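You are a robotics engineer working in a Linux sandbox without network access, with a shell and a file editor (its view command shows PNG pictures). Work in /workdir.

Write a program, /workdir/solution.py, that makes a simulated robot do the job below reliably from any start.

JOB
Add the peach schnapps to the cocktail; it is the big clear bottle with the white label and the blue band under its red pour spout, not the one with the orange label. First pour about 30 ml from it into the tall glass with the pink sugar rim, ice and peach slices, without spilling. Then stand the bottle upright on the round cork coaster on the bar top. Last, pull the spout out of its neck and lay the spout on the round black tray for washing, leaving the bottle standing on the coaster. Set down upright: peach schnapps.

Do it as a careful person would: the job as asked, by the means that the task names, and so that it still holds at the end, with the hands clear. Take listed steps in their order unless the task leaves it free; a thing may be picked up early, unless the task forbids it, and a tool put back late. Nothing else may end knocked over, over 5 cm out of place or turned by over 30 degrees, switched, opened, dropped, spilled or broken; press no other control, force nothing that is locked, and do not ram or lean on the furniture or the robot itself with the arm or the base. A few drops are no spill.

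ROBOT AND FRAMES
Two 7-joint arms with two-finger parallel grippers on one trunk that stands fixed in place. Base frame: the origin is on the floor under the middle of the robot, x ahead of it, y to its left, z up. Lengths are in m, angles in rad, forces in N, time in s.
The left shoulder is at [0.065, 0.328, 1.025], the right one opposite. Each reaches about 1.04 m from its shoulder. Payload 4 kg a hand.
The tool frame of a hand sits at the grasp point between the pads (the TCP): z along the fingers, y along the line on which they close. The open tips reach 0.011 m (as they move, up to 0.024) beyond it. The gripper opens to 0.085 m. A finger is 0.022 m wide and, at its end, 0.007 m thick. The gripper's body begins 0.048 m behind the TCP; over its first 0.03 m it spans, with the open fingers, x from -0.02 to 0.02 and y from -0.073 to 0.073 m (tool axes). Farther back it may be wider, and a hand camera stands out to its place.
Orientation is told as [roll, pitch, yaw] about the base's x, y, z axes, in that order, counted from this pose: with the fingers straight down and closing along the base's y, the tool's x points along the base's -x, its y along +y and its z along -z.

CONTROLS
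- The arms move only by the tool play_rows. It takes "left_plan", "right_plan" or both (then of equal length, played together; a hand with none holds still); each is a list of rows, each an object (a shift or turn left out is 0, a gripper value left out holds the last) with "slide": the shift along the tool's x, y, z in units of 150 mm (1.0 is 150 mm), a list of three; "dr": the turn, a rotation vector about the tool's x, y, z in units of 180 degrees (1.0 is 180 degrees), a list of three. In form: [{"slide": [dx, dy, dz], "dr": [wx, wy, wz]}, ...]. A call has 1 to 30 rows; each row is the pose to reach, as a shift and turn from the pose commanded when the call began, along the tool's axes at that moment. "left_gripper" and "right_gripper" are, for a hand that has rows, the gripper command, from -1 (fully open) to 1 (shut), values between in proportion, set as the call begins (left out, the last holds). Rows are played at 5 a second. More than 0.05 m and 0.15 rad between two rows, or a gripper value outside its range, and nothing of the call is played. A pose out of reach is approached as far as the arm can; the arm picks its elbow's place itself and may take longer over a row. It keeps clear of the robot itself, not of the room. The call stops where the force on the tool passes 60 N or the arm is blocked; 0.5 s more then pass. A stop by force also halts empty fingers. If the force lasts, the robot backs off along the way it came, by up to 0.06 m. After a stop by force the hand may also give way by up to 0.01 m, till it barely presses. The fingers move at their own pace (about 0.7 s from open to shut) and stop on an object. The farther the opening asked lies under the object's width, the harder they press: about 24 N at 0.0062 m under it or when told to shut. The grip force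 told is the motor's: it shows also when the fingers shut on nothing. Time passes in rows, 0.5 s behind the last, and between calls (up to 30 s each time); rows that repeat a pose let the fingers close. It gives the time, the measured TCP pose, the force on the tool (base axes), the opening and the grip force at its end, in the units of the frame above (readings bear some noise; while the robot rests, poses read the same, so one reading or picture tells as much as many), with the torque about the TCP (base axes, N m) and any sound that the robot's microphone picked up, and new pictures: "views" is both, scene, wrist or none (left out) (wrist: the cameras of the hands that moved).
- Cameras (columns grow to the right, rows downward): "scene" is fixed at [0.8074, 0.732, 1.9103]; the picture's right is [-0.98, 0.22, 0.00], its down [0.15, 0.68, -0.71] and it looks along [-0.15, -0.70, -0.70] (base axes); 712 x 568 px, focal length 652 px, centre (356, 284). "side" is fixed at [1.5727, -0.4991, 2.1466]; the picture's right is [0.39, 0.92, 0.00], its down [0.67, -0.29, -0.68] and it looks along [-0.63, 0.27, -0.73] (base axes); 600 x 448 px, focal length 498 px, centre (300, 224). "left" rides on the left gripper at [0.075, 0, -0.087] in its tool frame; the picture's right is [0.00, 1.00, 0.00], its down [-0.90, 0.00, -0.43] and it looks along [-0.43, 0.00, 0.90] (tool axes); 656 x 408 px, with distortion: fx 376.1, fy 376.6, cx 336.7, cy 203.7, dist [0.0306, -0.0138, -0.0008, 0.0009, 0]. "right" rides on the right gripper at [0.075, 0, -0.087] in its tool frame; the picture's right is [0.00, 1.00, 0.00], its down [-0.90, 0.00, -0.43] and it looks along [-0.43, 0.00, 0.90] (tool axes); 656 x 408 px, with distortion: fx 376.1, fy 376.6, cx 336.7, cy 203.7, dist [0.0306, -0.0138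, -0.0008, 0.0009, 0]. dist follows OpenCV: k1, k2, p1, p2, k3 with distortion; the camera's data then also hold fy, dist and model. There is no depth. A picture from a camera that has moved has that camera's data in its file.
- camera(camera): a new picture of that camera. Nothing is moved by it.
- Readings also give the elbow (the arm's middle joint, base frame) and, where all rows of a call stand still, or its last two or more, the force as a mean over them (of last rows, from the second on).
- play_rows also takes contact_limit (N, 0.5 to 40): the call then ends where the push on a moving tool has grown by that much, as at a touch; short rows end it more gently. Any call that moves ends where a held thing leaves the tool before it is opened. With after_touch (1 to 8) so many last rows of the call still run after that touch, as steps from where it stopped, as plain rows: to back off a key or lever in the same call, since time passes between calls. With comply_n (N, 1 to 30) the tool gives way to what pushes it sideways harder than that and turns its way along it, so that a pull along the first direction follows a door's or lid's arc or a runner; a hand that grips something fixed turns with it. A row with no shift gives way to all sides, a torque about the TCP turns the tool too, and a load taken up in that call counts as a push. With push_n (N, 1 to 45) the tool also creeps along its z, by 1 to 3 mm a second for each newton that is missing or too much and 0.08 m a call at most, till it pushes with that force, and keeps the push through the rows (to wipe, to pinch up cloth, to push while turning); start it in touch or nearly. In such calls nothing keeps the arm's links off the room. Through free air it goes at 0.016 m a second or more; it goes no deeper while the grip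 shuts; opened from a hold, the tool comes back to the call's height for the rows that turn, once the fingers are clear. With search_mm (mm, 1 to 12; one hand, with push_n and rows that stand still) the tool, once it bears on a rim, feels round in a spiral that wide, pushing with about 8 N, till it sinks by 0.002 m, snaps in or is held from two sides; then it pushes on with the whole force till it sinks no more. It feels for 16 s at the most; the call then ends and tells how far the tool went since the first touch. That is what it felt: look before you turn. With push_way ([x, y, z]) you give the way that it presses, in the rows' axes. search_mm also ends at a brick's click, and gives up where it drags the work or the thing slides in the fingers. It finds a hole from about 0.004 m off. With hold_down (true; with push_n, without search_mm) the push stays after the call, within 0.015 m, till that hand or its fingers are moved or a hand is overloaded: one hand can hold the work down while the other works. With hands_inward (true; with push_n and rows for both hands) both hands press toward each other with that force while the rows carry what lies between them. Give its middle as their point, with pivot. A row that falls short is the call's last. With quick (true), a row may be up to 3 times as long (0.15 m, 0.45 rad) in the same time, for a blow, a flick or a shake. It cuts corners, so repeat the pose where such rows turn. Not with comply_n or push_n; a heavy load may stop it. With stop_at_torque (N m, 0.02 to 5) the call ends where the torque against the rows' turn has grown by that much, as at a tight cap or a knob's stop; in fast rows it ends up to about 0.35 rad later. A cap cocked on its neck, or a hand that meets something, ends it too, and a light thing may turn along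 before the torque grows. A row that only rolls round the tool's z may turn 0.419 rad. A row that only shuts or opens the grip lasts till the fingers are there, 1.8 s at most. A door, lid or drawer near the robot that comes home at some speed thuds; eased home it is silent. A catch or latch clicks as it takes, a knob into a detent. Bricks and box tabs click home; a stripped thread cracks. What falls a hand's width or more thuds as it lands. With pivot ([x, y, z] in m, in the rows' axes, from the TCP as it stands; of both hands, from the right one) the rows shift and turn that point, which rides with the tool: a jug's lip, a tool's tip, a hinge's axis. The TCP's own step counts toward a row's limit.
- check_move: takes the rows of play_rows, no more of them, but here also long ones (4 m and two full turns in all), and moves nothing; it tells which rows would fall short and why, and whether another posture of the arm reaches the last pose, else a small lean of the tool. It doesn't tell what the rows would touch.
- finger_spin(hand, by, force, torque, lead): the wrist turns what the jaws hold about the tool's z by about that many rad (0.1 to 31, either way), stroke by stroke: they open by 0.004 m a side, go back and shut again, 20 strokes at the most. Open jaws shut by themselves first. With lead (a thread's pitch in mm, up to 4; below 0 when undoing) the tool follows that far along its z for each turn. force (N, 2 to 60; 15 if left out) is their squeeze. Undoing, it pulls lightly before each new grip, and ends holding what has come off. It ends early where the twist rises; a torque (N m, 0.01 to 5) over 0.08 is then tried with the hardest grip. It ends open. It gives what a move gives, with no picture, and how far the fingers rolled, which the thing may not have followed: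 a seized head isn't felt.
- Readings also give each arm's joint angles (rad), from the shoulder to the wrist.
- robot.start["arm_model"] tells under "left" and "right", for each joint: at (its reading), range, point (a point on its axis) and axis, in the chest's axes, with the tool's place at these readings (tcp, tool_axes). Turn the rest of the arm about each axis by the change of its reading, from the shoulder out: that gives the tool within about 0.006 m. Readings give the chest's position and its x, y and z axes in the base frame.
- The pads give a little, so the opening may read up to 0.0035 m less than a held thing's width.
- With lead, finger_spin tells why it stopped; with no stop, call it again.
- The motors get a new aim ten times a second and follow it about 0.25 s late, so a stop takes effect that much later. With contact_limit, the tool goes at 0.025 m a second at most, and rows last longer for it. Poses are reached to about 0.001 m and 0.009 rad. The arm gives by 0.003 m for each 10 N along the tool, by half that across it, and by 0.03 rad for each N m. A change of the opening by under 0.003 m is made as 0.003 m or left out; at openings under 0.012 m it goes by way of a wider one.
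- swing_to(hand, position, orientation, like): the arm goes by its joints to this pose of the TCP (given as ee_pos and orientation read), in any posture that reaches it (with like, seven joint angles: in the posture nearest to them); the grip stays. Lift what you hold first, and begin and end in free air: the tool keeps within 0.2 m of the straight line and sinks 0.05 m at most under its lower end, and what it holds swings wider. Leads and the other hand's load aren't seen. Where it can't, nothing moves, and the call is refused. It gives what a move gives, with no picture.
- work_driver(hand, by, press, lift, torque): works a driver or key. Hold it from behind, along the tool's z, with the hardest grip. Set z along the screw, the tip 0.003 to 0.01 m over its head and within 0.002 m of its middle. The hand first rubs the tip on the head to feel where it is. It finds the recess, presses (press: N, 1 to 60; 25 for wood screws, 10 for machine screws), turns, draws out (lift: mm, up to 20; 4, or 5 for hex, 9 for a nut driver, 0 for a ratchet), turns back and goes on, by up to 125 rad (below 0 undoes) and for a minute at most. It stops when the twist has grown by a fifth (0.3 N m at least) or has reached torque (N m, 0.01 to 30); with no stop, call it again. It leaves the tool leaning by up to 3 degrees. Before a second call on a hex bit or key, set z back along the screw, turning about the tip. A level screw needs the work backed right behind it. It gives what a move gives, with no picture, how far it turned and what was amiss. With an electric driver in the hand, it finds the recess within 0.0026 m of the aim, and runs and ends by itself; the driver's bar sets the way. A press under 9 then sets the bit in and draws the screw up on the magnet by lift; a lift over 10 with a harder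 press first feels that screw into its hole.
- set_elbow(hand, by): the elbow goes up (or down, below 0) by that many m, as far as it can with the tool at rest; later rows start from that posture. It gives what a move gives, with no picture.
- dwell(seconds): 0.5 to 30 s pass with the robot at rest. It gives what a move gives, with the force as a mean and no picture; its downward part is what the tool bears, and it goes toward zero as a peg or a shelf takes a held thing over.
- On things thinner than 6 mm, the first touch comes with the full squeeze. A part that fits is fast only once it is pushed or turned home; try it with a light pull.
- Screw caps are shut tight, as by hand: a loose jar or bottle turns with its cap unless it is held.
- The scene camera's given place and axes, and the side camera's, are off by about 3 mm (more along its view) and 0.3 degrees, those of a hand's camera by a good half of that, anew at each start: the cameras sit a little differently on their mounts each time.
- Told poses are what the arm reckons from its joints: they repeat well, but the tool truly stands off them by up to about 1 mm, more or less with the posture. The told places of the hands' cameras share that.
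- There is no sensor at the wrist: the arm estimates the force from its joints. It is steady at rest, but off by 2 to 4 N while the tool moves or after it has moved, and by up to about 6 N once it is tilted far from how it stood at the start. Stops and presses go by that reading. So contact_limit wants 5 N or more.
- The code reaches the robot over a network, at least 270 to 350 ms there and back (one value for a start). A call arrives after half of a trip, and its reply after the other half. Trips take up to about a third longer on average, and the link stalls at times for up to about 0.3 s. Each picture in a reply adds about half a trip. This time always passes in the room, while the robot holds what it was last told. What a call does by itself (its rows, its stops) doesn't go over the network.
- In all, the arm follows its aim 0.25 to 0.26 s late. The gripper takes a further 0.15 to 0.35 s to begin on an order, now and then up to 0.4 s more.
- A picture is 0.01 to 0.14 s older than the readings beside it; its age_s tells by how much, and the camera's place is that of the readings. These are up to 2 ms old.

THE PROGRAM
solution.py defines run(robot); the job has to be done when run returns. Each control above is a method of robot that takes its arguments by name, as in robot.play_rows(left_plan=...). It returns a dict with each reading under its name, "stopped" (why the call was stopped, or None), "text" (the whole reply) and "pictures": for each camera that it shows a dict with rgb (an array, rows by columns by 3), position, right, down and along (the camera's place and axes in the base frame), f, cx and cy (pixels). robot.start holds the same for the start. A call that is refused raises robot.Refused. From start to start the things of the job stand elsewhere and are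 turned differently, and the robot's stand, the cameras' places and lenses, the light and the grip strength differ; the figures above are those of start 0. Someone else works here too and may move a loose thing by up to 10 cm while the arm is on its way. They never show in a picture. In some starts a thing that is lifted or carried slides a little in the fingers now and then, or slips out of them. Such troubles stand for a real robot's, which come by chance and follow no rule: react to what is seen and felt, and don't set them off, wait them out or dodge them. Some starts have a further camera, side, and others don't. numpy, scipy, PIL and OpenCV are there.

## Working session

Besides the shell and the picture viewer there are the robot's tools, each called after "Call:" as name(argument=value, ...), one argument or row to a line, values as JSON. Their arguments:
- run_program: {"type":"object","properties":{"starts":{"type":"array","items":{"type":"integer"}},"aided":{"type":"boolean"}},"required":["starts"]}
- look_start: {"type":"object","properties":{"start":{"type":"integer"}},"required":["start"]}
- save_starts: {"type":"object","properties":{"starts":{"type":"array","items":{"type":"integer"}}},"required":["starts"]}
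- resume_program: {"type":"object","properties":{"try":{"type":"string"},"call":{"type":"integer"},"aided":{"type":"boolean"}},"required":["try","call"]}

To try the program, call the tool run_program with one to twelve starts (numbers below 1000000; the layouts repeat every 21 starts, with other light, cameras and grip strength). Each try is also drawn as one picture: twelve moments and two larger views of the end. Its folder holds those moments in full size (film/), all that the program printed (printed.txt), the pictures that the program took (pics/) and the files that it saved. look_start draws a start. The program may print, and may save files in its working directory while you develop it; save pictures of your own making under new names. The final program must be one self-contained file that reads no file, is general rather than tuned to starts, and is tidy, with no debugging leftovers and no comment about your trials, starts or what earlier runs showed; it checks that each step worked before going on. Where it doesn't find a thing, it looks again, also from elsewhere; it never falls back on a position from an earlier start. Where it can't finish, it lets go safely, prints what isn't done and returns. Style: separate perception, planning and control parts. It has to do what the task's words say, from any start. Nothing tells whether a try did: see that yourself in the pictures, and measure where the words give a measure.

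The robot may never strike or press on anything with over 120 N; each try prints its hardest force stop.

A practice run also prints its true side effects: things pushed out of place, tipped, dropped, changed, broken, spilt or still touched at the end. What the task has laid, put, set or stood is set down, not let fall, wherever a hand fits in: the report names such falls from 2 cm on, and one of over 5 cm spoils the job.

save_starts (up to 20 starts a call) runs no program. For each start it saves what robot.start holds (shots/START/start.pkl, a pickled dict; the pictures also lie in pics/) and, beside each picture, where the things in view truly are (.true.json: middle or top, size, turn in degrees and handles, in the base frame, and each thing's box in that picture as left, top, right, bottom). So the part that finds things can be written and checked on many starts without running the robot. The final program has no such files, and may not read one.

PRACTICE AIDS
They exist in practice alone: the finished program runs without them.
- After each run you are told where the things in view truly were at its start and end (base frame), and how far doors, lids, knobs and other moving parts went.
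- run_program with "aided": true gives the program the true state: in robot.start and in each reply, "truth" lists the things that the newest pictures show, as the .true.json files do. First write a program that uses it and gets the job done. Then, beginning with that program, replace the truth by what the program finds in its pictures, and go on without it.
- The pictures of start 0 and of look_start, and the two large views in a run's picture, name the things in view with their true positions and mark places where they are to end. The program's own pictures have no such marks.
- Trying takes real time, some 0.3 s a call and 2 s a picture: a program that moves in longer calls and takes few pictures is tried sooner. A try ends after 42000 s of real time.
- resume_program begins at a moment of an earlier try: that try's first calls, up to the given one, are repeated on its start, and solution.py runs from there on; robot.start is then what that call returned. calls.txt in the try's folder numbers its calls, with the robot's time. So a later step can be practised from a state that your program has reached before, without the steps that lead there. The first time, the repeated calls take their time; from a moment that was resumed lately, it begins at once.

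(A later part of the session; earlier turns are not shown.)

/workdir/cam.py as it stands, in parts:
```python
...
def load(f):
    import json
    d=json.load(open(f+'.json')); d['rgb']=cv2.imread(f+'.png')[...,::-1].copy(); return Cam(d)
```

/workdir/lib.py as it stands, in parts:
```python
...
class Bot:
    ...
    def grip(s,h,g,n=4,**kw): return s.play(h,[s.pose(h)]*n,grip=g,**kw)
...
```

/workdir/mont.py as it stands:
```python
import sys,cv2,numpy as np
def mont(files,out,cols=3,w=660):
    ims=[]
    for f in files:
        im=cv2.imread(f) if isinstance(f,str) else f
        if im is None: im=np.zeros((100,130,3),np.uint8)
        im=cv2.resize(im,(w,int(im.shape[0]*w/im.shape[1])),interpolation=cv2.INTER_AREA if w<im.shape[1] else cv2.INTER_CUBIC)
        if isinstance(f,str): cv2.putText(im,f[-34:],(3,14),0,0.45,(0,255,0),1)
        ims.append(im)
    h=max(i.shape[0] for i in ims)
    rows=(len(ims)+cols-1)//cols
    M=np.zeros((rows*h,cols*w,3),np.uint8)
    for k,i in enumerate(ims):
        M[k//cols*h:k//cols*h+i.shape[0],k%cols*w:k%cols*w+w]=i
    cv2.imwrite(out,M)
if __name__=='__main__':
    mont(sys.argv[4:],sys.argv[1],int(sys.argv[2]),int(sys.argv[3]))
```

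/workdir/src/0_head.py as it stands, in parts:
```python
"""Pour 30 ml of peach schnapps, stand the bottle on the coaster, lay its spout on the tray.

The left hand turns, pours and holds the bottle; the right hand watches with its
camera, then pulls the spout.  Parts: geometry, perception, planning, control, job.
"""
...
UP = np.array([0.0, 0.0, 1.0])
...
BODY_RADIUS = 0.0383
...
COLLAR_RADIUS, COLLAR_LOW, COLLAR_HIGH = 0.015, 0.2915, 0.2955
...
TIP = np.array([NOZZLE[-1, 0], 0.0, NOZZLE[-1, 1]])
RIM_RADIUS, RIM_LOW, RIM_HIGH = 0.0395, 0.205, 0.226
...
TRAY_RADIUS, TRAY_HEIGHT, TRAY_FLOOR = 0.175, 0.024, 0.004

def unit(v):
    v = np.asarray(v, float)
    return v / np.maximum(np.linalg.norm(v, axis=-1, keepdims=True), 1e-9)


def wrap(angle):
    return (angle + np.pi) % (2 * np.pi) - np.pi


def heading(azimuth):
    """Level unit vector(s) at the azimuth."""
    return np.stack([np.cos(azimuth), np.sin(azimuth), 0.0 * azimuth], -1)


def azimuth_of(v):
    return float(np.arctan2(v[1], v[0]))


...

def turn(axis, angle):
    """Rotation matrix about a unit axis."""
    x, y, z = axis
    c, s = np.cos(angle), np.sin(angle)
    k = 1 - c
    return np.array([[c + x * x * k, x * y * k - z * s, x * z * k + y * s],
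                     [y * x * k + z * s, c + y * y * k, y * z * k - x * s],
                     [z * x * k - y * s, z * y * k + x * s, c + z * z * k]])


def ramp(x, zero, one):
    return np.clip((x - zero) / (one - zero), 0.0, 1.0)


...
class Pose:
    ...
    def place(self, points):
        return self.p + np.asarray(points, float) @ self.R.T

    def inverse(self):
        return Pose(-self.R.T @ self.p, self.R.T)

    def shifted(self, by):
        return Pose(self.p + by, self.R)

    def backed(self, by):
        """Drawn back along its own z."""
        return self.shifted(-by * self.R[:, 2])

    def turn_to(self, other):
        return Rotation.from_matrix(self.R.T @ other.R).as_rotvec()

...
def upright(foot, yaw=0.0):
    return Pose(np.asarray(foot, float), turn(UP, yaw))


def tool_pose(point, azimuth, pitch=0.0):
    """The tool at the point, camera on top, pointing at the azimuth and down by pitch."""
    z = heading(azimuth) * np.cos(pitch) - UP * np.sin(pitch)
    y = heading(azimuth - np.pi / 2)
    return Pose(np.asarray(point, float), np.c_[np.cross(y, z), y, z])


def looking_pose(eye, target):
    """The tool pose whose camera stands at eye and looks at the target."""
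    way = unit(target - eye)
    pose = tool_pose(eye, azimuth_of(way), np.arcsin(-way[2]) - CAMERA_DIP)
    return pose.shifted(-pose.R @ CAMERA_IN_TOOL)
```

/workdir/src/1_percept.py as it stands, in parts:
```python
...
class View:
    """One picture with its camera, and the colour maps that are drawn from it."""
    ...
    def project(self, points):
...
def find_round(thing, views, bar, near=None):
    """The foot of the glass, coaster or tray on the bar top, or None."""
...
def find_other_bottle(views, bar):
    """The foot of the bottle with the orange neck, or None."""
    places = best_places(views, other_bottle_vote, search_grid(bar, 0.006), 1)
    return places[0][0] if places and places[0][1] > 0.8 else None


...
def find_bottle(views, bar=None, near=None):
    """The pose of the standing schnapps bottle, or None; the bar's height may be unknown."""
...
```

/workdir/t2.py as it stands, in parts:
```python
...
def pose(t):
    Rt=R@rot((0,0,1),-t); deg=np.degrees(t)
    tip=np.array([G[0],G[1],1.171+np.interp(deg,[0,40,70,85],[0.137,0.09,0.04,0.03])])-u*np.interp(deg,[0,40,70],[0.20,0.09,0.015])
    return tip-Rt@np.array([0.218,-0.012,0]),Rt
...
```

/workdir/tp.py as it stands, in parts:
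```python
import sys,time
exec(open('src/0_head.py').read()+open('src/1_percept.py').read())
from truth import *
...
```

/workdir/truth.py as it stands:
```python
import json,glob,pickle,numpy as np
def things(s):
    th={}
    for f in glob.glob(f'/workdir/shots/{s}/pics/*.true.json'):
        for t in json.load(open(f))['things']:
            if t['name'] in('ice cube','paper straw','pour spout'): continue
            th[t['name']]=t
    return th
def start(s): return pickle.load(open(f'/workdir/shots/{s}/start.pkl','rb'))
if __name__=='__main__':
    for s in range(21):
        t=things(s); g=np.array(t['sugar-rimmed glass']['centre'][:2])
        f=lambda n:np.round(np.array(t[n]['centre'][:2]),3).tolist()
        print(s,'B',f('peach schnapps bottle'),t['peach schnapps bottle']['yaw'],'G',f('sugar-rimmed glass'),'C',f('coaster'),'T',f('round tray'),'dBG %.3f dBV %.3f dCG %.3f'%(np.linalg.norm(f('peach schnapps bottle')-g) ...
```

View /workdir/tmp/a.png

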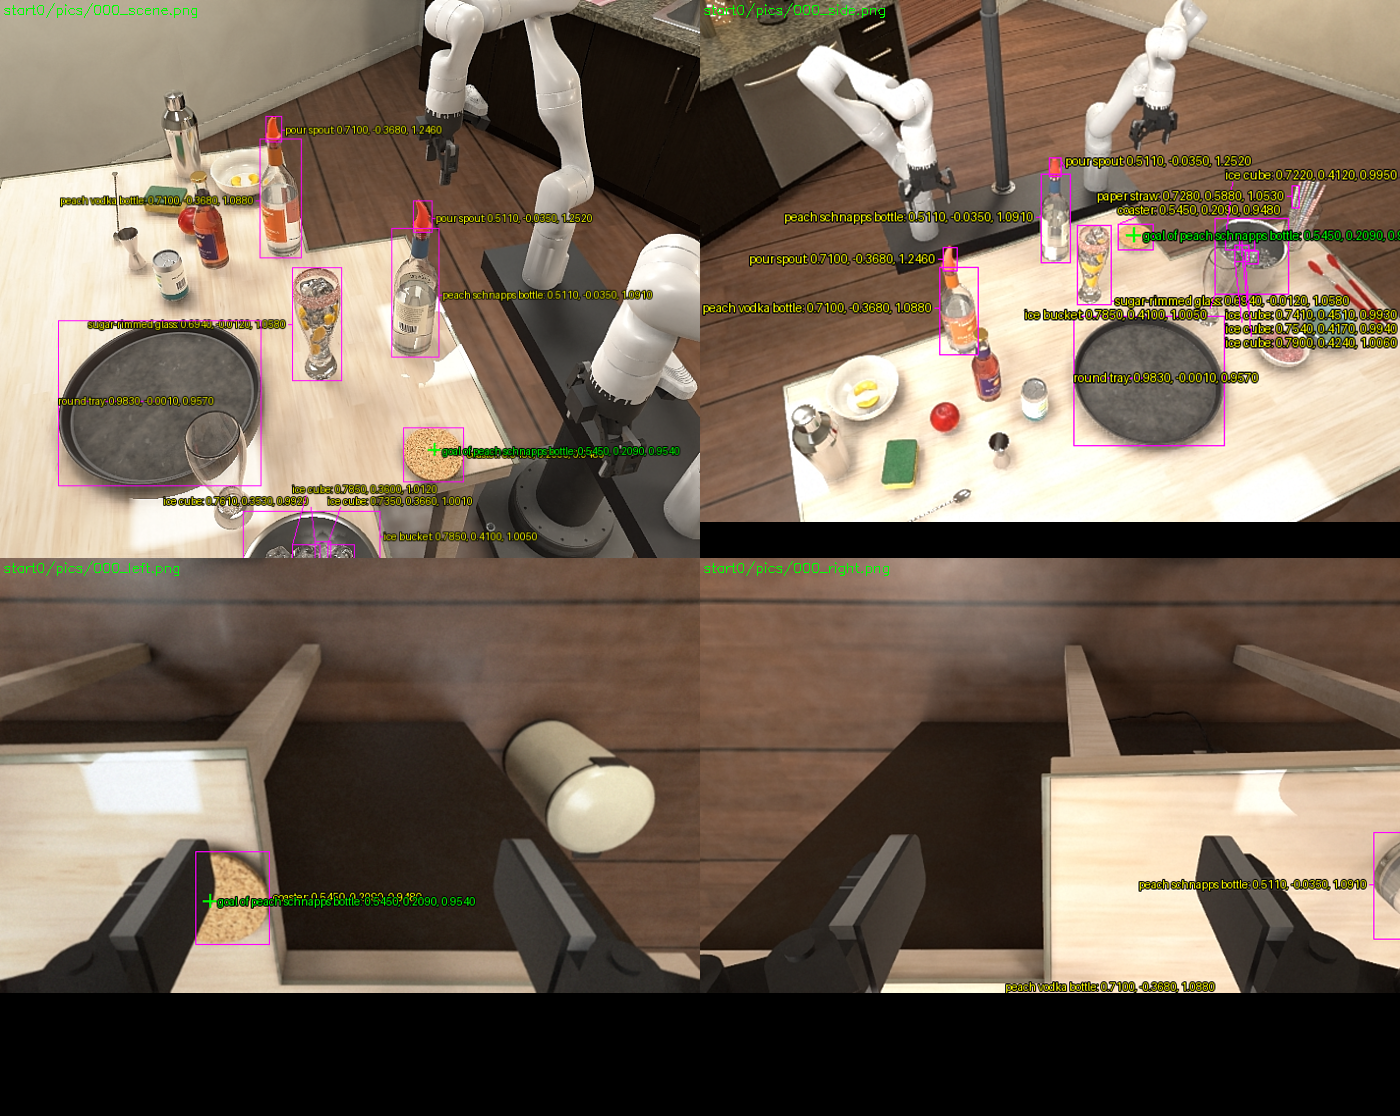

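```bash
cd /workdir && ls runs/004_start8/pics runs/008_start20/pics runs/005_start8/pics| grep png | tr '\n' ' '; cat runs/008_start20/calls.txt | head -20; cat runs/008_start20/pics/$(ls runs/008_start20/pics | grep json | head -1); python3 -c "
from truth import *
s=start(0); print(s.keys()); print(s['arm_model']['left']); print({k:v for k,v in s['pictures']['left'].items() if k!='rgb'})"
```

```text
000_left.png 000_right.png 000_scene.png 000_side.png 008_left.png 009_right.png 010_left.png 012_left.png 015_left.png 021_left.png 024_right.png 030_left.png 034_right.png 040_left.png 042_right.png 044_right.png 045_right.png 047_right.png 047_scene.png 059_right.png 059_scene.png 065_right.png 065_scene.png 066_right.png 066_scene.png 067_right.png 067_scene.png 068_right.png 068_scene.png 069_right.png 069_scene.png 000_left.png 000_right.png 000_scene.png 000_side.png 001_left.png 002_right.png 008_left.png 009_right.png 010_left.png 011_left.png 014_left.png 1 2.4 s play_rows
2 5.3 s play_rows
3 13.0 s swing_to
4 22.1 s swing_to
5 22.4 s camera
6 22.9 s camera
7 25.8 s play_rows
8 28.2 s play_rows
9 31.0 s play_rows
10 33.0 s play_rows
11 34.5 s play_rows
12 36.9 s play_rows
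13 39.2 s play_rows
14 41.2 s play_rows
15 44.8 s play_rows
16 46.5 s play_rows
17 49.0 s play_rows
18 50.4 s play_rows
19 51.9 s play_rows
20 53.2 s play_rows
{"position": [0.2986, 0.3359, 1.2159], "right": [-0.0014, 1.0, -0.0004], "down": [0.9022, 0.0015, 0.4313], "along": [0.4313, 0.0002, -0.9022], "f": 376.1, "cx": 336.7, "cy": 203.7, "fy": 376.6, "dist": [0.0306, -0.0138, -0.0008, 0.0009, 0], "model": "radial", "age_s": 0.049}dict_keys(['stopped', 'text', 't', 'left_ee_pos', 'left_orientation', 'left_contact_force', 'left_ft_torque', 'left_opening', 'left_grip_force', 'left_joint angles', 'left_elbow', 'right_ee_pos', 'right_orientation', 'right_contact_force', 'right_ft_torque', 'right_opening', 'right_grip_force', 'right_joint angles', 'right_elbow', 'chest position', 'chest axes', 'pictures', 'arm_model'])
{'at': [1.92702, -0.60877, 1.14267, 1.616, 0.55885, 1.76837, 2.39407], 'range': [[-3.05433, 3.05433], [-2.19911, 2.19911], [-3.05433, 3.05433], [0.03491, 2.53073], [-3.05433, 3.05433], [-2.04204, 2.04204], [-3.05433, 3.05433]], 'point': [[0.06, 0.33, -0.1284], [0.065, 0.3281, 0.0], [0.113, 0.4387, 0.1726], [0.1508, 0.5479, 0.3485], [0.2976, 0.4068, 0.3935], [0.3742, 0.3368, 0.4147], [0.3744, 0.3361, 0.2472]], 'axis': [[0.0, 0.0, -1.0], [0.9372, -0.3487, 0.0], [0.1994, 0.536, 0.8203], [0.6493, 0.5547, -0.5203], [0.7242, -0.66, 0.2001], [0.6738, 0.739, -0.001], [0.0022, -0.0034, -1.0]], 'slides': [False, False, False, False, False, False, False], 'tcp': [0.3747, 0.3356, 0.1052], 'tool_axes': [[-1.0, -0.0083, -0.0022], [-0.0083, 1.0, -0.0034], [0.0022, -0.0034, -1.0]]}
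{'position': array([0.2991, 0.3349, 1.2165]), 'right': array([-0.0078,  1.    , -0.0023]), 'down': array([0.9015, 0.008 , 0.4326]), 'along': array([ 0.4327,  0.0012, -0.9016]), 'f': 376.1, 'cx': 336.7, 'cy': 203.7, 'fy': 376.6, 'dist': array([ 0.0306, -0.0138, -0.0008,  0.0009,  0.    ]), 'model': 'radial', 'age_s': 0.03}
```

```bash
cd /workdir && cat > dev.py <<'E'
import sys,time,json,glob
src=''.join(open(f).read() for f in sorted(glob.glob('/workdir/src/[0-9]*.py')))
exec(src)
from truth import things,start
from mont import mont
np.set_printoptions(precision=3,suppress=True,linewidth=200)
def pic(f):
    f=f[:-4] if f.endswith('.png') else f
    d=json.load(open(f+'.json')); d['rgb']=cv2.imread(f+'.png')[...,::-1].copy(); return d
def draw(view,pose,outline,im=None,k=1):
    im=cv2.resize(view.rgb.astype(np.uint8)[...,::-1],None,fx=k,fy=k,interpolation=cv2.INTER_CUBIC) if im is None else im
    for c,p,n in outline(pose.inverse().place(view.eye)):
        for u in view.project(pose.place(p)): cv2.circle(im,tuple(np.round((u+.5)*k-.5).astype(int).tolist()),1,(0,255,0),-1)
    return im
E
cat > t4.py <<'E'
exec(open('dev.py').read())
ims=[]
for run,s,sets in (('runs/008_start20',20,[['001_left','002_right'],['008_left','009_right'],['008_left'],['009_right'],['010_left'],['011_left']]),('runs/004_start8',8,[['008_left','009_right'],['010_left'],['012_left']])):
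  t=things(s); g=lambda n:np.r_[t[n]['centre'][:2],0.945]
  e=lambda p,n: None if p is None else ((p-g(n))*1000)[:2].round(1)
  for names in sets:
    V=[View(pic(run+'/pics/'+n)) for n in names]
    b=find_bottle(V,None if len(V)>1 else 0.945)
    print(names,None if b is None else (((b.p-g('peach schnapps bottle'))*1000).round(1),round(np.degrees(wrap(azimuth_of(b.R[:,0])-np.radians(t['peach schnapps bottle']['yaw']))))),
      'G',e(find_round(GLASS,V,0.945),'sugar-rimmed glass'),'C',e(find_round(COASTER,V,0.945),'coaster'),'T',e(find_round(TRAY,V,0.945),'round tray'),'V',e(find_other_bottle(V,0.945),'peach vodka bottle'))
    if len(V)==1 or s==8 or names[0]=='001_left':
      for v in V: ims.append(draw(v,b,bottle_outline) if b else v.rgb.astype(np.uint8)[...,::-1].copy())
mont(ims,'tmp/a.png',3,520)
E
python3 t4.py
```

```text
['001_left', '002_right'] None G None C [ 1.6 -0.6] T None V None
['008_left', '009_right'] (array([1.3, 0.9, 0.8]), 20) G [2.3 1.1] C [6.1 2.7] T [5.2 1.4] V [ 0. 10.]
['008_left'] (array([-1.1,  0.5,  1. ]), -16) G [0.5 2. ] C None T [ 5.6 -0.8] V [-1.7  1.9]
['009_right'] None G [2.8 1.1] C [6.1 2.7] T [5.6 4.3] V None
['010_left'] (array([-0.9,  0.9,  0.4]), -70) G [4.9 1.3] C None T None V [ 8.1 -8.2]
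['011_left'] (array([-2.3,  2. ,  1.3]), -79) G None C None T None V None
['008_left', '009_right'] (array([ 0.6, -3.8, -0.7]), 0) G [ 1.3 -0.1] C [ 0.8 -1.9] T [ 5.1 -1.9] V [ 1.3 -3.3]
['010_left'] (array([-4. ,  3.1,  0.9]), 15) G None C None T [1.9 2.8] V [-11.4  12.6]
['012_left'] None G None C None T None V [-11.5  16.8]
```

View /workdir/tmp/a.png

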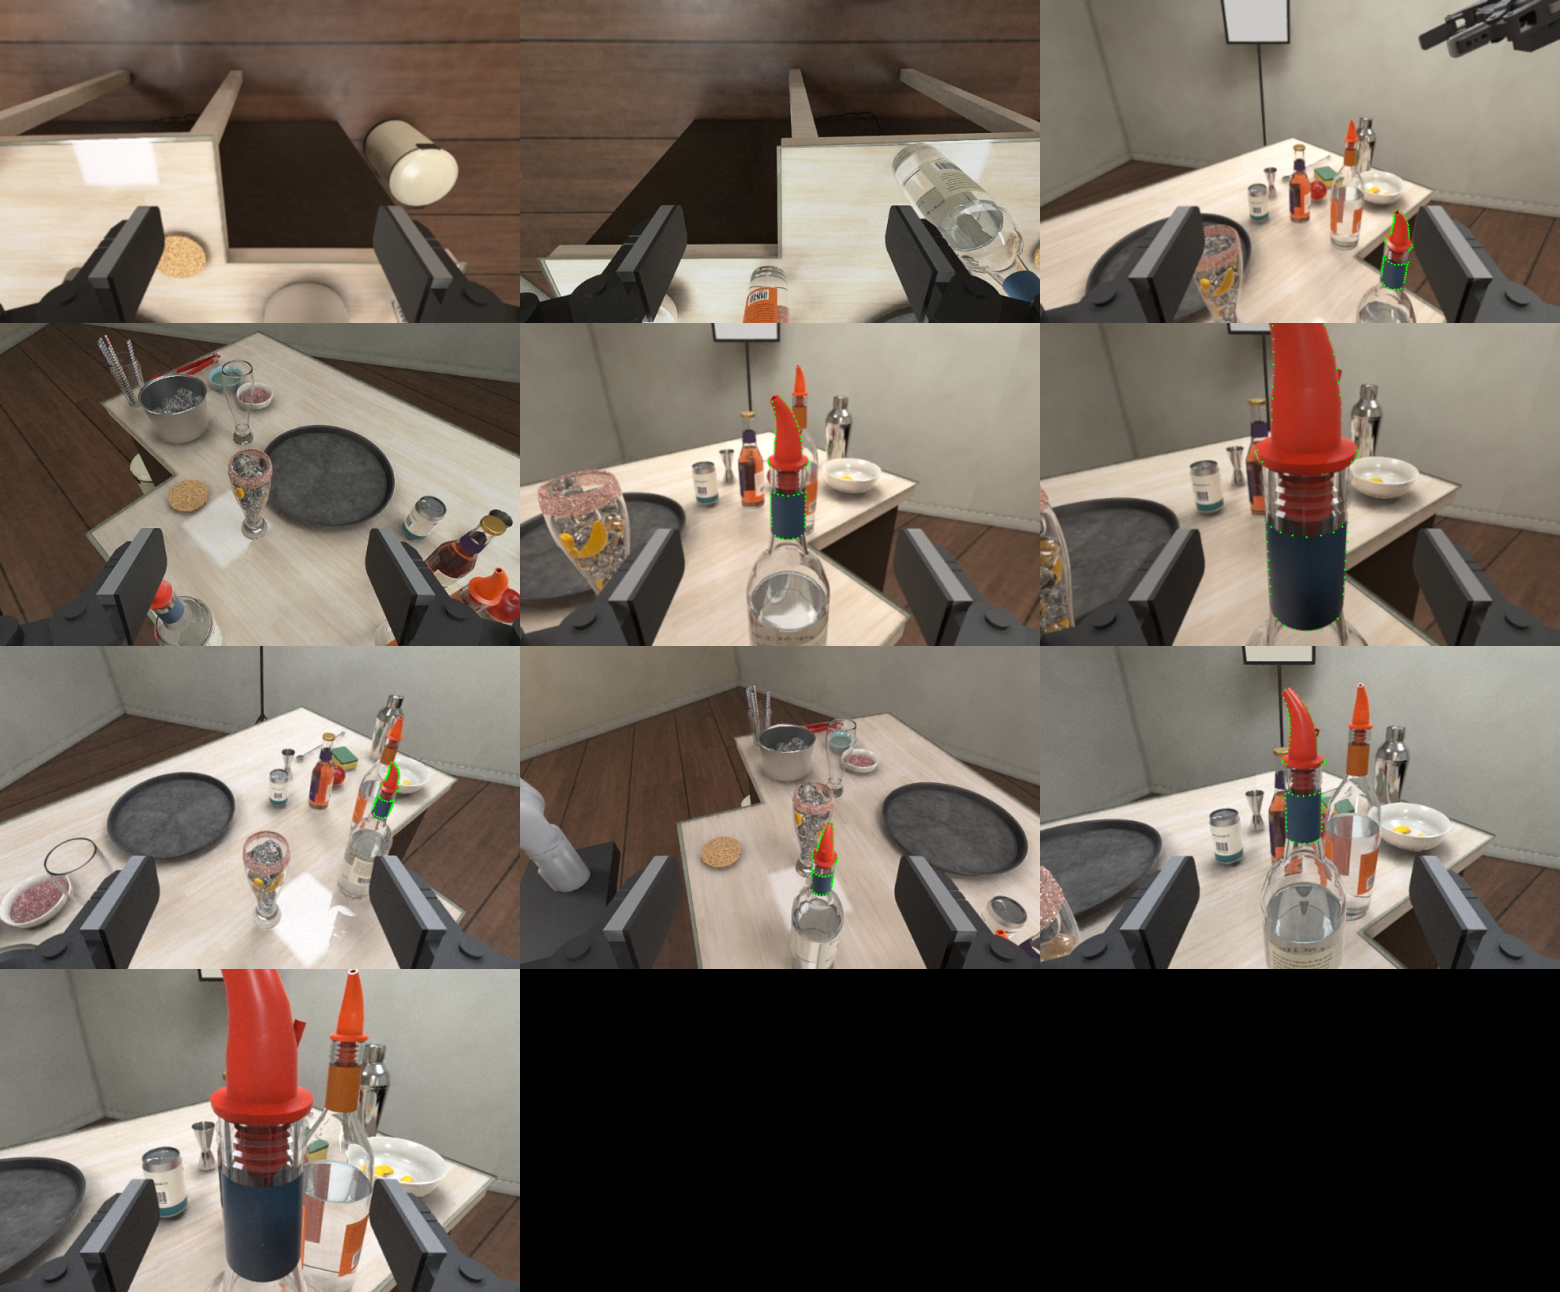

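```bash
cd /workdir && python3 - <<'E'
import re
s=open('src/0_head.py').read()
a=s.index('def turn(axis, angle):'); b=s.index('def ramp(')
s=s[:a]+'''def turn(axis, angle):
    """Rotation matrix (or matrices) about a unit axis."""
    x, y, z = axis
    cross = np.array([[0, -z, y], [z, 0, -x], [-y, x, 0]])
    angle = np.asarray(angle)[..., None, None]
    return np.eye(3) + np.sin(angle) * cross + (1 - np.cos(angle)) * (cross @ cross)


'''+s[b:]
s=s.replace('''def unit(v):''','''class Setback(Exception):
    """A step could not be done; the message says what was seen or felt."""


class Dropped(Setback):
    """What a hand held has left it."""


def unit(v):''',1)
open('src/0_head.py','w').write(s)
E
cat > src/2_plan.py <<'E'

# =============================================================================
# Planning
# =============================================================================

NECK_GRIP, BODY_GRIP, COLLAR_GRIP = 0.253, 0.122, 0.296     # TCP heights on the bottle
CARRY_HEIGHT = 0.025        # of the bottle's foot over the bar top
TRAVEL_HEIGHT = 0.46        # of a hand that passes over everything on the bar top
STANDOFF = 0.13             # a hand looks from this far before it closes in
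AMPLE_ROOM, LEAST_ROOM = 0.04, 0.004

JOINT_TORQUES = np.array([39.0, 39.0, 39.0, 39.0, 9.0, 9.0, 9.0])
# Masses: kg, the joint that carries it, and its share of the way between two joints (7 is the TCP).
ARM_MASSES = [(1.16, 1, 1, 3, 0.24), (1.16, 2, 1, 3, 0.78), (0.93, 3, 3, 5, 0.24), (0.68, 4, 3, 5, 0.87),
              (0.68, 5, 5, 7, 0.15), (0.5, 6, 5, 7, 0.44), (1.35, 6, 5, 7, 0.71)]
# Bodies are sets of balls (x, y, z, radius); what is in their way are posts (x, y, radius, low, high).
HAND_BALLS = np.array([[0, 0, -z, 0.047] for z in (0.27, 0.23, 0.19, 0.15)]
                      + [[0, 0, -0.11, 0.043], [0.07, 0, -0.1, 0.025]]
                      + [[0, s * y, z, r] for s in (1, -1) for y, z, r in (
                          (0.053, -0.063, 0.022), (0.056, -0.03, 0.016), (0.047, 0.0, 0.012))])
BOTTLE_BALLS = np.array([[0, 0, z, BODY_RADIUS + 0.002] for z in np.linspace(0.01, 0.17, 7)])
NO_BALLS = np.zeros((0, 4))


def bottle_posts(foot):
    x, y, z = foot
    return [[x, y, BODY_RADIUS, z, z + 0.19], [x, y, COLLAR_RADIUS + 0.003, z, z + TIP[2]]]


def glass_posts(foot):
    x, y, z = foot
    return [[x, y, RIM_RADIUS, z, z + RIM_HIGH + 0.014]]


def ball_posts(balls):
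    x, y, z, r = balls.reshape(-1, 4).T
    return np.c_[x, y, r, z - 0.8 * r, z + 0.8 * r].tolist()


def clearance(balls, posts):
    """The least distance of each set of balls from the posts."""
    x, y, z, r = np.moveaxis(balls, -1, 0)
    least = np.full(x.shape, np.inf)
    for px, py, radius, low, high in posts:
        beside = np.maximum(np.hypot(x - px, y - py) - radius, 0)
        least = np.minimum(least, np.hypot(beside, np.maximum(np.maximum(low - z, z - high), 0)))
    return (least - r).min(-1)


class Arm:
    """Kinematics, body and strength of one arm.  Joint angles may come in batches."""

    def __init__(self, model, chest):
        self.rest = np.array(model["at"])
        self.low, self.high = np.array(model["range"]).T
        self.points = chest.place(model["point"])
        self.axes = unit(model["axis"]) @ chest.R.T
        axes = Rotation.from_matrix(np.transpose(model["tool_axes"])).as_matrix()
        self.tool = chest * Pose(np.array(model["tcp"]), axes)

    def chain(self, q):
        """The places of the joints and the TCP, the joints' axes and the tool's axes."""
        R, shift = np.broadcast_to(np.eye(3), q.shape[:-1] + (3, 3)), 0.0
        points, axes = [], []
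        for k in range(7):
            points.append(R @ self.points[k] + shift)
            axes.append(R @ self.axes[k])
            R = R @ turn(self.axes[k], q[..., k] - self.rest[k])
            shift = points[-1] - R @ self.points[k]
        return np.stack(points + [R @ self.tool.p + shift], -2), np.stack(axes, -2), R @ self.tool.R

    @staticmethod
    def jacobian(points, axes):
        columns = np.concatenate([np.cross(axes, points[..., 7:, :] - points[..., :7, :]), 0.3 * axes], -1)
        return np.swapaxes(columns, -1, -2)

    def solve(self, q, p, R, rounds=4):
        """The nearest joint angles for a batch of tool poses, and by how much they miss."""
        for k in range(rounds + 1):
            points, axes, now = self.chain(q)
            spin = Rotation.from_matrix(R @ np.swapaxes(now, 1, 2)).as_rotvec()
            error = np.c_[p - points[:, 7], 0.3 * spin]
            if k == rounds:
                return q, np.linalg.norm(error, axis=1)
            J = self.jacobian(points, axes)
            Jt = np.swapaxes(J, 1, 2)
            step = (Jt @ np.linalg.solve(J @ Jt + 1e-4 * np.eye(6), error[..., None]))[..., 0]
            step /= np.maximum(np.abs(step).max(1, keepdims=True) / 0.4, 1)
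            q = np.clip(q + step, self.low, self.high)

    def follow(self, q, routes):
        """The joint angles along routes (equally long lists of poses), and the worst miss of each."""
        q = np.broadcast_to(q, (len(routes), 7))
        points, _, R = self.chain(q)
        p, track, worst = points[:, 7], [], 0.0
        for leg in zip(*routes):
            goal_p, goal_R = np.array([pose.p for pose in leg]), np.array([pose.R for pose in leg])
            spin = Rotation.from_matrix(goal_R @ np.swapaxes(R, 1, 2)).as_rotvec()
            count = 1 + int(max(np.linalg.norm(goal_p - p, axis=1).max() / 0.04,
                                np.linalg.norm(spin, axis=1).max() / 0.16))
            for share in np.arange(1, count + 1) / count:
                q, miss = self.solve(q, p + share * (goal_p - p), Rotation.from_rotvec(share * spin).as_matrix() @ R)
                track.append(q)
                worst = np.maximum(worst, miss)
            p, R = goal_p, goal_R
        return np.stack(track, 1), worst

    def balls(self, q, load=NO_BALLS):
        """The arm, the hand and its load (given in the tool frame) as balls."""
        points, _, R = self.chain(q)
        shares = np.linspace(0, 1, 7)[1:, None]
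        links = [points[..., [a], :] * (1 - shares) + points[..., [b], :] * shares for a, b in ((1, 3), (3, 5))]
        hand = np.r_[HAND_BALLS, load]
        centres = np.concatenate(links + [points[..., 7:, :] + hand[:, :3] @ np.swapaxes(R, -1, -2)], -2)
        radii = np.r_[np.full(12, 0.055), hand[:, 3]]
        return np.concatenate([centres, np.broadcast_to(radii[:, None], centres.shape[:-1] + (1,))], -1)

    def ease(self, q):
        """How far the arm is from its joints' ends and from singular postures, scaled to a length."""
        J = self.jacobian(*self.chain(q)[:2])
        agility = np.sqrt(np.abs(np.linalg.eigvalsh(J @ np.swapaxes(J, -1, -2))[..., 0]))
        return np.minimum(0.15 * np.minimum(q - self.low, self.high - q).min(-1), 0.6 * agility)

    def lifting_strength(self, q):
        """The upward force at the TCP that the motors can give besides bearing the arm."""
        points, axes, _ = self.chain(q)

        def levers(point):
            return (axes * np.cross(point[..., None, :] - points[..., :7, :], UP)).sum(-1)

        own = sum(9.81 * mass * (np.arange(7) <= joint)
                  * levers(points[..., a, :] * (1 - share) + points[..., b, :] * share)
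                  for mass, joint, a, b, share in ARM_MASSES)
        lever = levers(points[..., 7, :])
        return ((JOINT_TORQUES - np.sign(lever) * own) / np.maximum(np.abs(lever), 1e-6)).min(-1)


@dataclass
class Planner:
    """Chooses among routes for one arm by the room that they leave."""

    arm: Arm
    joints: np.ndarray
    posts: list
    bar: float
    load: np.ndarray

    def room(self, track):
        balls = self.arm.balls(track, self.load)
        over_bar = (balls[..., 3:14, 2] - balls[..., 3:14, 3]).min(-1) - self.bar - 0.02
        return np.minimum.reduce([clearance(balls, self.posts), self.arm.ease(track), over_bar])

    def rate(self, routes, joints=None):
        """Each route's score, which is -inf where it cannot be taken, and its joint angles."""
        track, miss = self.arm.follow(self.joints if joints is None else joints, routes)
        room = np.minimum(self.room(track), AMPLE_ROOM)
        least = LEAST_ROOM if joints is not None else min(LEAST_ROOM, self.room(self.joints) - 0.002)
        possible = (miss < 0.003) & (room.min(1) > least)
        return np.where(possible, room.min(1) + 0.5 * room.mean(1), -np.inf), track

    def choose(self, routes, costs, purpose):
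        scores = self.rate(routes)[0] - costs
        return routes[self.best(scores, purpose)]

    @staticmethod
    def best(scores, purpose):
        if not np.isfinite(scores).any():
            raise Setback(f"there is no free way to {purpose}")
        return int(np.argmax(scores))

    def over(self, pose):
        """The pose raised to where the hand passes over everything."""
        return pose.shifted(max(self.bar + TRAVEL_HEIGHT - pose.p[2], 0) * UP)


def degrees(first, last, step):
    return np.radians(np.arange(first, last + step / 2, step))


def plan_watch(planner, target, azimuth, distance, hiding):
    """A pose from which the hand's camera sees the target past the hiding posts, near the azimuth."""
    routes, costs = [], []
    for swerve in degrees(-60, 60, 15):
        for dip in degrees(35, 65, 15):
            reach = max(distance, (planner.bar + TRAVEL_HEIGHT + 0.07 - target[2]) / np.sin(dip))
            back = np.sin(dip) * UP - np.cos(dip) * heading(azimuth + swerve)
            sight = np.c_[target + np.linspace(0.07, reach, 16)[:, None] * back, np.zeros(16)]
            routes.append([looking_pose(target + reach * back, target)])
            costs.append(0.012 * abs(swerve) + 0.01 * dip + 0.1 * (reach - distance)
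                         - 0.6 * min(clearance(sight, hiding), 0.06))
    return planner.choose(routes, np.array(costs), "look from")[0]


BOTTLE_AZIMUTHS = degrees(-85, 40, 5)
HANDY_AZIMUTH = np.radians(-40)


def neck_pose(foot, azimuth):
    return tool_pose(foot + NECK_GRIP * UP, azimuth)


def body_pose(foot, azimuth):
    return tool_pose(foot + BODY_GRIP * UP, azimuth)


def plan_approach(planner, foot, high):
    """The poses that bring the hand before the bottle's neck; high: by way of the travel height."""
    routes = []
    for azimuth in BOTTLE_AZIMUTHS:
        before = neck_pose(foot, azimuth).backed(STANDOFF).shifted(0.04 * UP)
        routes.append([planner.over(before)] * high + [before, neck_pose(foot, azimuth), body_pose(foot, azimuth)])
    return planner.choose(routes, 0.01 * np.abs(BOTTLE_AZIMUTHS - HANDY_AZIMUTH), "the bottle")[:-2]


def plan_stroke(planner, bottle, any_yaw):
    """With the hand about the neck: the azimuths (from, to) of the next turn of the bottle.

    They are equal once the hand can take the body there with the spout bent to its left.
    """
    azimuths = BOTTLE_AZIMUTHS
    free = azimuths[planner.rate([[neck_pose(bottle.p, a)] for a in azimuths])[0] > 0.035]
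    scores = planner.rate([[neck_pose(bottle.p, a), body_pose(bottle.p, a)] for a in azimuths])[0]
    scores -= 0.01 * np.abs(azimuths - HANDY_AZIMUTH)
    needed = wrap(azimuths + np.pi / 2 - azimuth_of(bottle.R[:, 0])) * (not any_yaw)
    k = planner.best(scores - 0.008 * np.abs(needed) - 0.01 * (np.abs(needed) > 0.05), "take the bottle")
    goal, needed = azimuths[k], needed[k]
    if abs(needed) < 0.15:
        return goal, goal
    low, high = np.r_[free, goal].min(), np.r_[free, goal].max()
    stroke = np.clip(needed, low - high, high - low)
    if abs(stroke) < 0.1:
        raise Setback("there is no room to turn the bottle")
    begin = np.clip(goal - stroke, max(low, low - stroke), min(high, high - stroke))
    return begin, begin + stroke


def detours(begin, end):
    """Poses to pass through between two poses: the middle and places to both sides, with costs."""
    middle = Pose((begin.p + end.p) / 2, begin.R @ Rotation.from_rotvec(begin.turn_to(end) / 2).as_matrix())
    side = unit(np.cross(UP, end.p - begin.p))
    return [(middle.shifted(by * side), 0.06 * abs(by)) for by in (0.0, -0.06, 0.06, -0.14, 0.14)]


def held_upright(foot, azimuth, in_hand):
    """The tool pose, pointing about at the azimuth, that holds the bottle upright over foot."""
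    level = tool_pose(np.zeros(3), azimuth) * in_hand
    return upright(foot, azimuth_of(level.R[:, 0])) * in_hand.inverse()


def plan_carry(planner, begin, foot, in_hand):
    """The poses that carry the upright bottle to stand over foot."""
    routes, costs = [], []
    for azimuth in degrees(-70, 10, 10):
        end = held_upright(foot, azimuth, in_hand)
        for via, cost in detours(begin, end):
            routes.append([via, end, end.backed(0.09)])
            costs.append(cost + 0.01 * abs(azimuth - HANDY_AZIMUTH))
    return planner.choose(routes, np.array(costs), "carry the bottle")[:-1]


DOSE = 30.0                                 # ml
READY_TILT, MOST_TILT, TILT_PER_ROW = np.radians([70.0, 128.0, 5.0])
POUR_ROWS, ROW_TIME = 26, 0.2
TIP_OVER_RIM, TIP_BEFORE_MIDDLE, STAND_BACK = 0.03, 0.014, 0.16
FLOW = 29.0                                 # ml/s under 1 m of liquid; it goes with the root of the head
INSIDE = np.array([[0.008, 0.035], [0.16, 0.035], [0.17, 0.033], [0.185, 0.028], [0.198, 0.021],
                   [0.21, 0.015], [0.225, 0.011], [0.292, 0.0095]])     # height, inner radius


@dataclass(frozen=True)
class Pour:
    """The way of the tool that tips the bottle to the hand's left, its spout over the glass."""

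    glass: np.ndarray
    azimuth: float
    in_hand: Pose

    def pose(self, tilt):
        level = held_upright(np.zeros(3), self.azimuth, self.in_hand)
        tipped = Pose(np.zeros(3), turn(heading(self.azimuth), -tilt)) * level
        tip = (tipped * self.in_hand).place(TIP)
        height = max(RIM_HIGH + TIP_OVER_RIM, CARRY_HEIGHT + BODY_RADIUS * np.sin(tilt) + tip[2])
        back = np.interp(tilt, [0, READY_TILT], [STAND_BACK, TIP_BEFORE_MIDDLE])
        return tipped.shifted(self.glass + height * UP - back * heading(self.azimuth + np.pi / 2) - tip)

    def poses(self, first, last, step=0.12):
        return [self.pose(t) for t in np.linspace(first, last, 2 + int(abs(last - first) / step))[1:]]


def plan_pour(planner, begin, glass, in_hand):
    """The pour, and the poses that carry the bottle to where it begins."""
    pours, routes, costs = [], [], []
    for azimuth in degrees(-85, -15, 10):
        pour = Pour(glass, azimuth, in_hand)
        tipping = [pour.pose(0.0)] + pour.poses(0.0, MOST_TILT, 0.4)
        for via, cost in detours(begin, tipping[0]):
            pours.append(pour)
            routes.append([via] + tipping)
            costs.append(cost + 0.012 * abs(azimuth - np.radians(-55)))
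    k = planner.best(planner.rate(routes)[0] - costs, "the glass")
    return pours[k], routes[k][:2]


class Contents:
    """The liquid in the bottle, reckoned with the inside cut into equal cells."""

    CELL = 0.003
    CELL_ML = 1e6 * CELL ** 3

    def __init__(self):
        across = (np.arange(-12, 12) + 0.5) * self.CELL
        x, y, z = np.meshgrid(across, across, np.arange(INSIDE[0, 0], INSIDE[-1, 0], self.CELL) + self.CELL / 2)
        inside = np.hypot(x, y) < np.interp(z, *INSIDE.T)
        self.x, self.z = x[inside], z[inside]

    def volume(self, level):
        return self.CELL_ML * ramp(level - self.z, -self.CELL / 2, self.CELL / 2).sum()

    def flow(self, volume, tilt):
        heights = self.z * np.cos(tilt) - self.x * np.sin(tilt)
        below = int(np.clip(volume / self.CELL_ML, 0, len(heights) - 1))
        head = np.partition(heights, below)[below] - (TIP[2] * np.cos(tilt) - TIP[0] * np.sin(tilt))
        return FLOW * np.sqrt(max(head, 0.0))

    def poured(self, volume, tilts):
        left = volume
        for tilt in np.interp(np.arange(0, len(tilts), 0.25), np.arange(len(tilts)), tilts):
            left -= self.flow(left, tilt) * ROW_TIME / 4
        return volume - left

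    def tilts_for(self, volume, dose):
        """The tilt in each row of one call that pours the dose and ends ready again."""
        rows = np.arange(1, POUR_ROWS + 1)
        steepest = READY_TILT + TILT_PER_ROW * np.minimum(rows, POUR_ROWS - rows)
        low, high = READY_TILT, MOST_TILT
        for _ in range(10):
            top = (low + high) / 2
            low, high = (top, high) if self.poured(volume, np.minimum(steepest, top)) < dose else (low, top)
        return np.minimum(steepest, top)


def collar_pose(bottle, azimuth, pitch):
    return tool_pose(bottle.place(COLLAR_GRIP * UP), azimuth, pitch).backed(0.004)


def plan_pull(planner, bottle):
    """The strongest free way to the spout's collar: pose and joint angles to swing to, and the grip."""
    bearing = azimuth_of(bottle.p - planner.arm.points[1])
    grips, seeds = [], []
    for swerve in degrees(-20, 50, 10):
        for pitch in degrees(0, 20, 10):
            for elbow in (-0.4, -0.9, -1.3, -1.7):
                grips.append(collar_pose(bottle, bearing + swerve, pitch))
                seeds.append([-bearing - 0.45 * elbow, 0.4 - 0.4 * elbow, elbow, 1.5, -0.3, -0.3, -elbow])
    joints, _ = planner.arm.solve(np.array(seeds), np.array([g.p for g in grips]), np.array([g.R for g in grips]), 25)
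    routes = [[grip, grip.backed(STANDOFF), planner.over(grip.backed(STANDOFF))] for grip in grips]
    scores, track = planner.rate(routes, joints)
    swing = planner.joints + np.linspace(0, 1, 12)[:, None] * (track[:, -1:] - planner.joints)
    scores += np.where(planner.room(swing).min(1) > 0.01, 0, -np.inf)
    scores += 0.002 * np.minimum(planner.arm.lifting_strength(joints), 45)
    k = planner.best(scores - 0.002 * np.abs(track[:, -1] - planner.joints).max(1), "the spout")
    return routes[k][-1], track[k, -1], grips[k]


def plan_lay(planner, tray, high):
    """The poses that bring the spout down to the tray's floor, the hand as steep as it can be."""
    bearing = azimuth_of(tray - planner.arm.points[1])
    routes, costs = [], []
    for radius, around in [(0.08, 0.0), (0.08, 0.7), (0.115, 0.0), (0.115, 0.35), (0.115, 0.7), (0.115, 1.05)]:
        spot = tray - radius * heading(bearing + around) + (TRAY_FLOOR + 0.025) * UP
        for swerve in degrees(-10, 30, 10):
            for pitch in degrees(20, 70, 10):
                down = tool_pose(spot, bearing + swerve, pitch)
                above = down.shifted(0.06 * UP).backed(0.02)
                top = planner.over(tool_pose(spot - 0.2 * heading(bearing + swerve), bearing + swerve, pitch / 2))
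                routes.append([top] * high + [above, down])
                costs.append(0.05 * radius + 0.01 * abs(swerve) - 0.025 * pitch)
    return planner.choose(routes, np.array(costs), "the tray")
E
cat > t5.py <<'E'
exec(open('dev.py').read())
def arms(s):
    st=start(s); ch=Pose(np.array(st['chest position']),np.array(st['chest axes']).T)
    return {h:Arm(st['arm_model'][h],ch) for h in('left','right')}
if __name__=='__main__':
  A=arms(0)
  for h,eye,tg,seeds in (('left',[.40,.25,1.52],[.62,-.12,1.10],[[-.2,.8,-1.2,2,0,-.7,0],[0,.5,-1.2,1.6,0,.3,1],[-.3,.5,1.2,1.6,0,.3,-1],[-.5,.6,1.2,1.6,0,.3,-1]]),('right',[.42,-.42,1.54],[.62,-.02,1.10],[[-.3,.2,0,1.2,-.7,1,.7],[.3,.6,-1.2,1.5,-.3,.3,1.2]])):
    P=looking_pose(np.array(eye),np.array(tg)); print(P.p,P.R[:,2])
    q,m=A[h].solve(np.array(seeds,float),P.p[None],P.R[None],40); print(q,m,A[h].ease(q),A[h].chain(q)[0][:,3])
  q=np.array([[-.2,.8,-1.2,2,0,-.7,0],[-.46,.7,-1.65,1.8,-.45,-.3,-.93]]); p,a,R=A['left'].chain(q); print(p[:,[3,5,7]],R)
  q=np.array([[-.1,1,-1.45,1.4,-.4,-.2,1.35]]); p,a,R=A['right'].chain(q); print(p[:,[3,5,7]],R,A['right'].lifting_strength(q))
E
python3 t5.py
```

```text
[0.43  0.2   1.421] [ 0.484 -0.814 -0.322]
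[[-1.369  0.788 -2.39   1.427  0.339  1.025  0.266]
 [-1.659  0.601 -2.211  1.425 -0.205  1.018  0.687]
 [ 1.646 -0.76   0.729  1.463  0.213  1.013  0.331]
 [ 1.579 -0.72   0.766  1.464  0.093  1.001  0.425]] [0. 0. 0. 0.] [0.065 0.06  0.065 0.064] [[0.103 0.623 1.325]
 [0.024 0.561 1.375]
 [0.089 0.616 1.333]
 [0.069 0.604 1.344]]
[ 0.446 -0.368  1.441] [ 0.423  0.846 -0.326]
[[-0.875  0.237 -0.009  0.985 -1.365  2.042  1.34 ]
 [-1.47   0.735 -1.943  0.961 -0.166  1.519  0.823]] [0.003 0.   ] [0.    0.049] [[ 0.119 -0.409  1.434]
 [ 0.074 -0.608  1.341]]
[[[ 0.35   0.398  1.322]
  [ 0.378  0.13   1.161]
  [ 0.565 -0.116  1.141]]

 [[ 0.293  0.459  1.351]
  [ 0.366  0.155  1.316]
  [ 0.521 -0.112  1.316]]] [[[ 0.562 -0.564  0.605]
  [ 0.368 -0.484 -0.794]
  [ 0.741  0.669 -0.064]]

 [[ 0.761  0.412  0.501]
  [ 0.441  0.239 -0.865]
  [-0.476  0.879  0.   ]]]
[[[ 0.408 -0.376  1.257]
  [ 0.5   -0.075  1.26 ]
  [ 0.65   0.196  1.269]]] [[[ 0.022  0.875  0.484]
  [-0.044 -0.483  0.875]
  [ 0.999 -0.041  0.028]]] [32.072]
```

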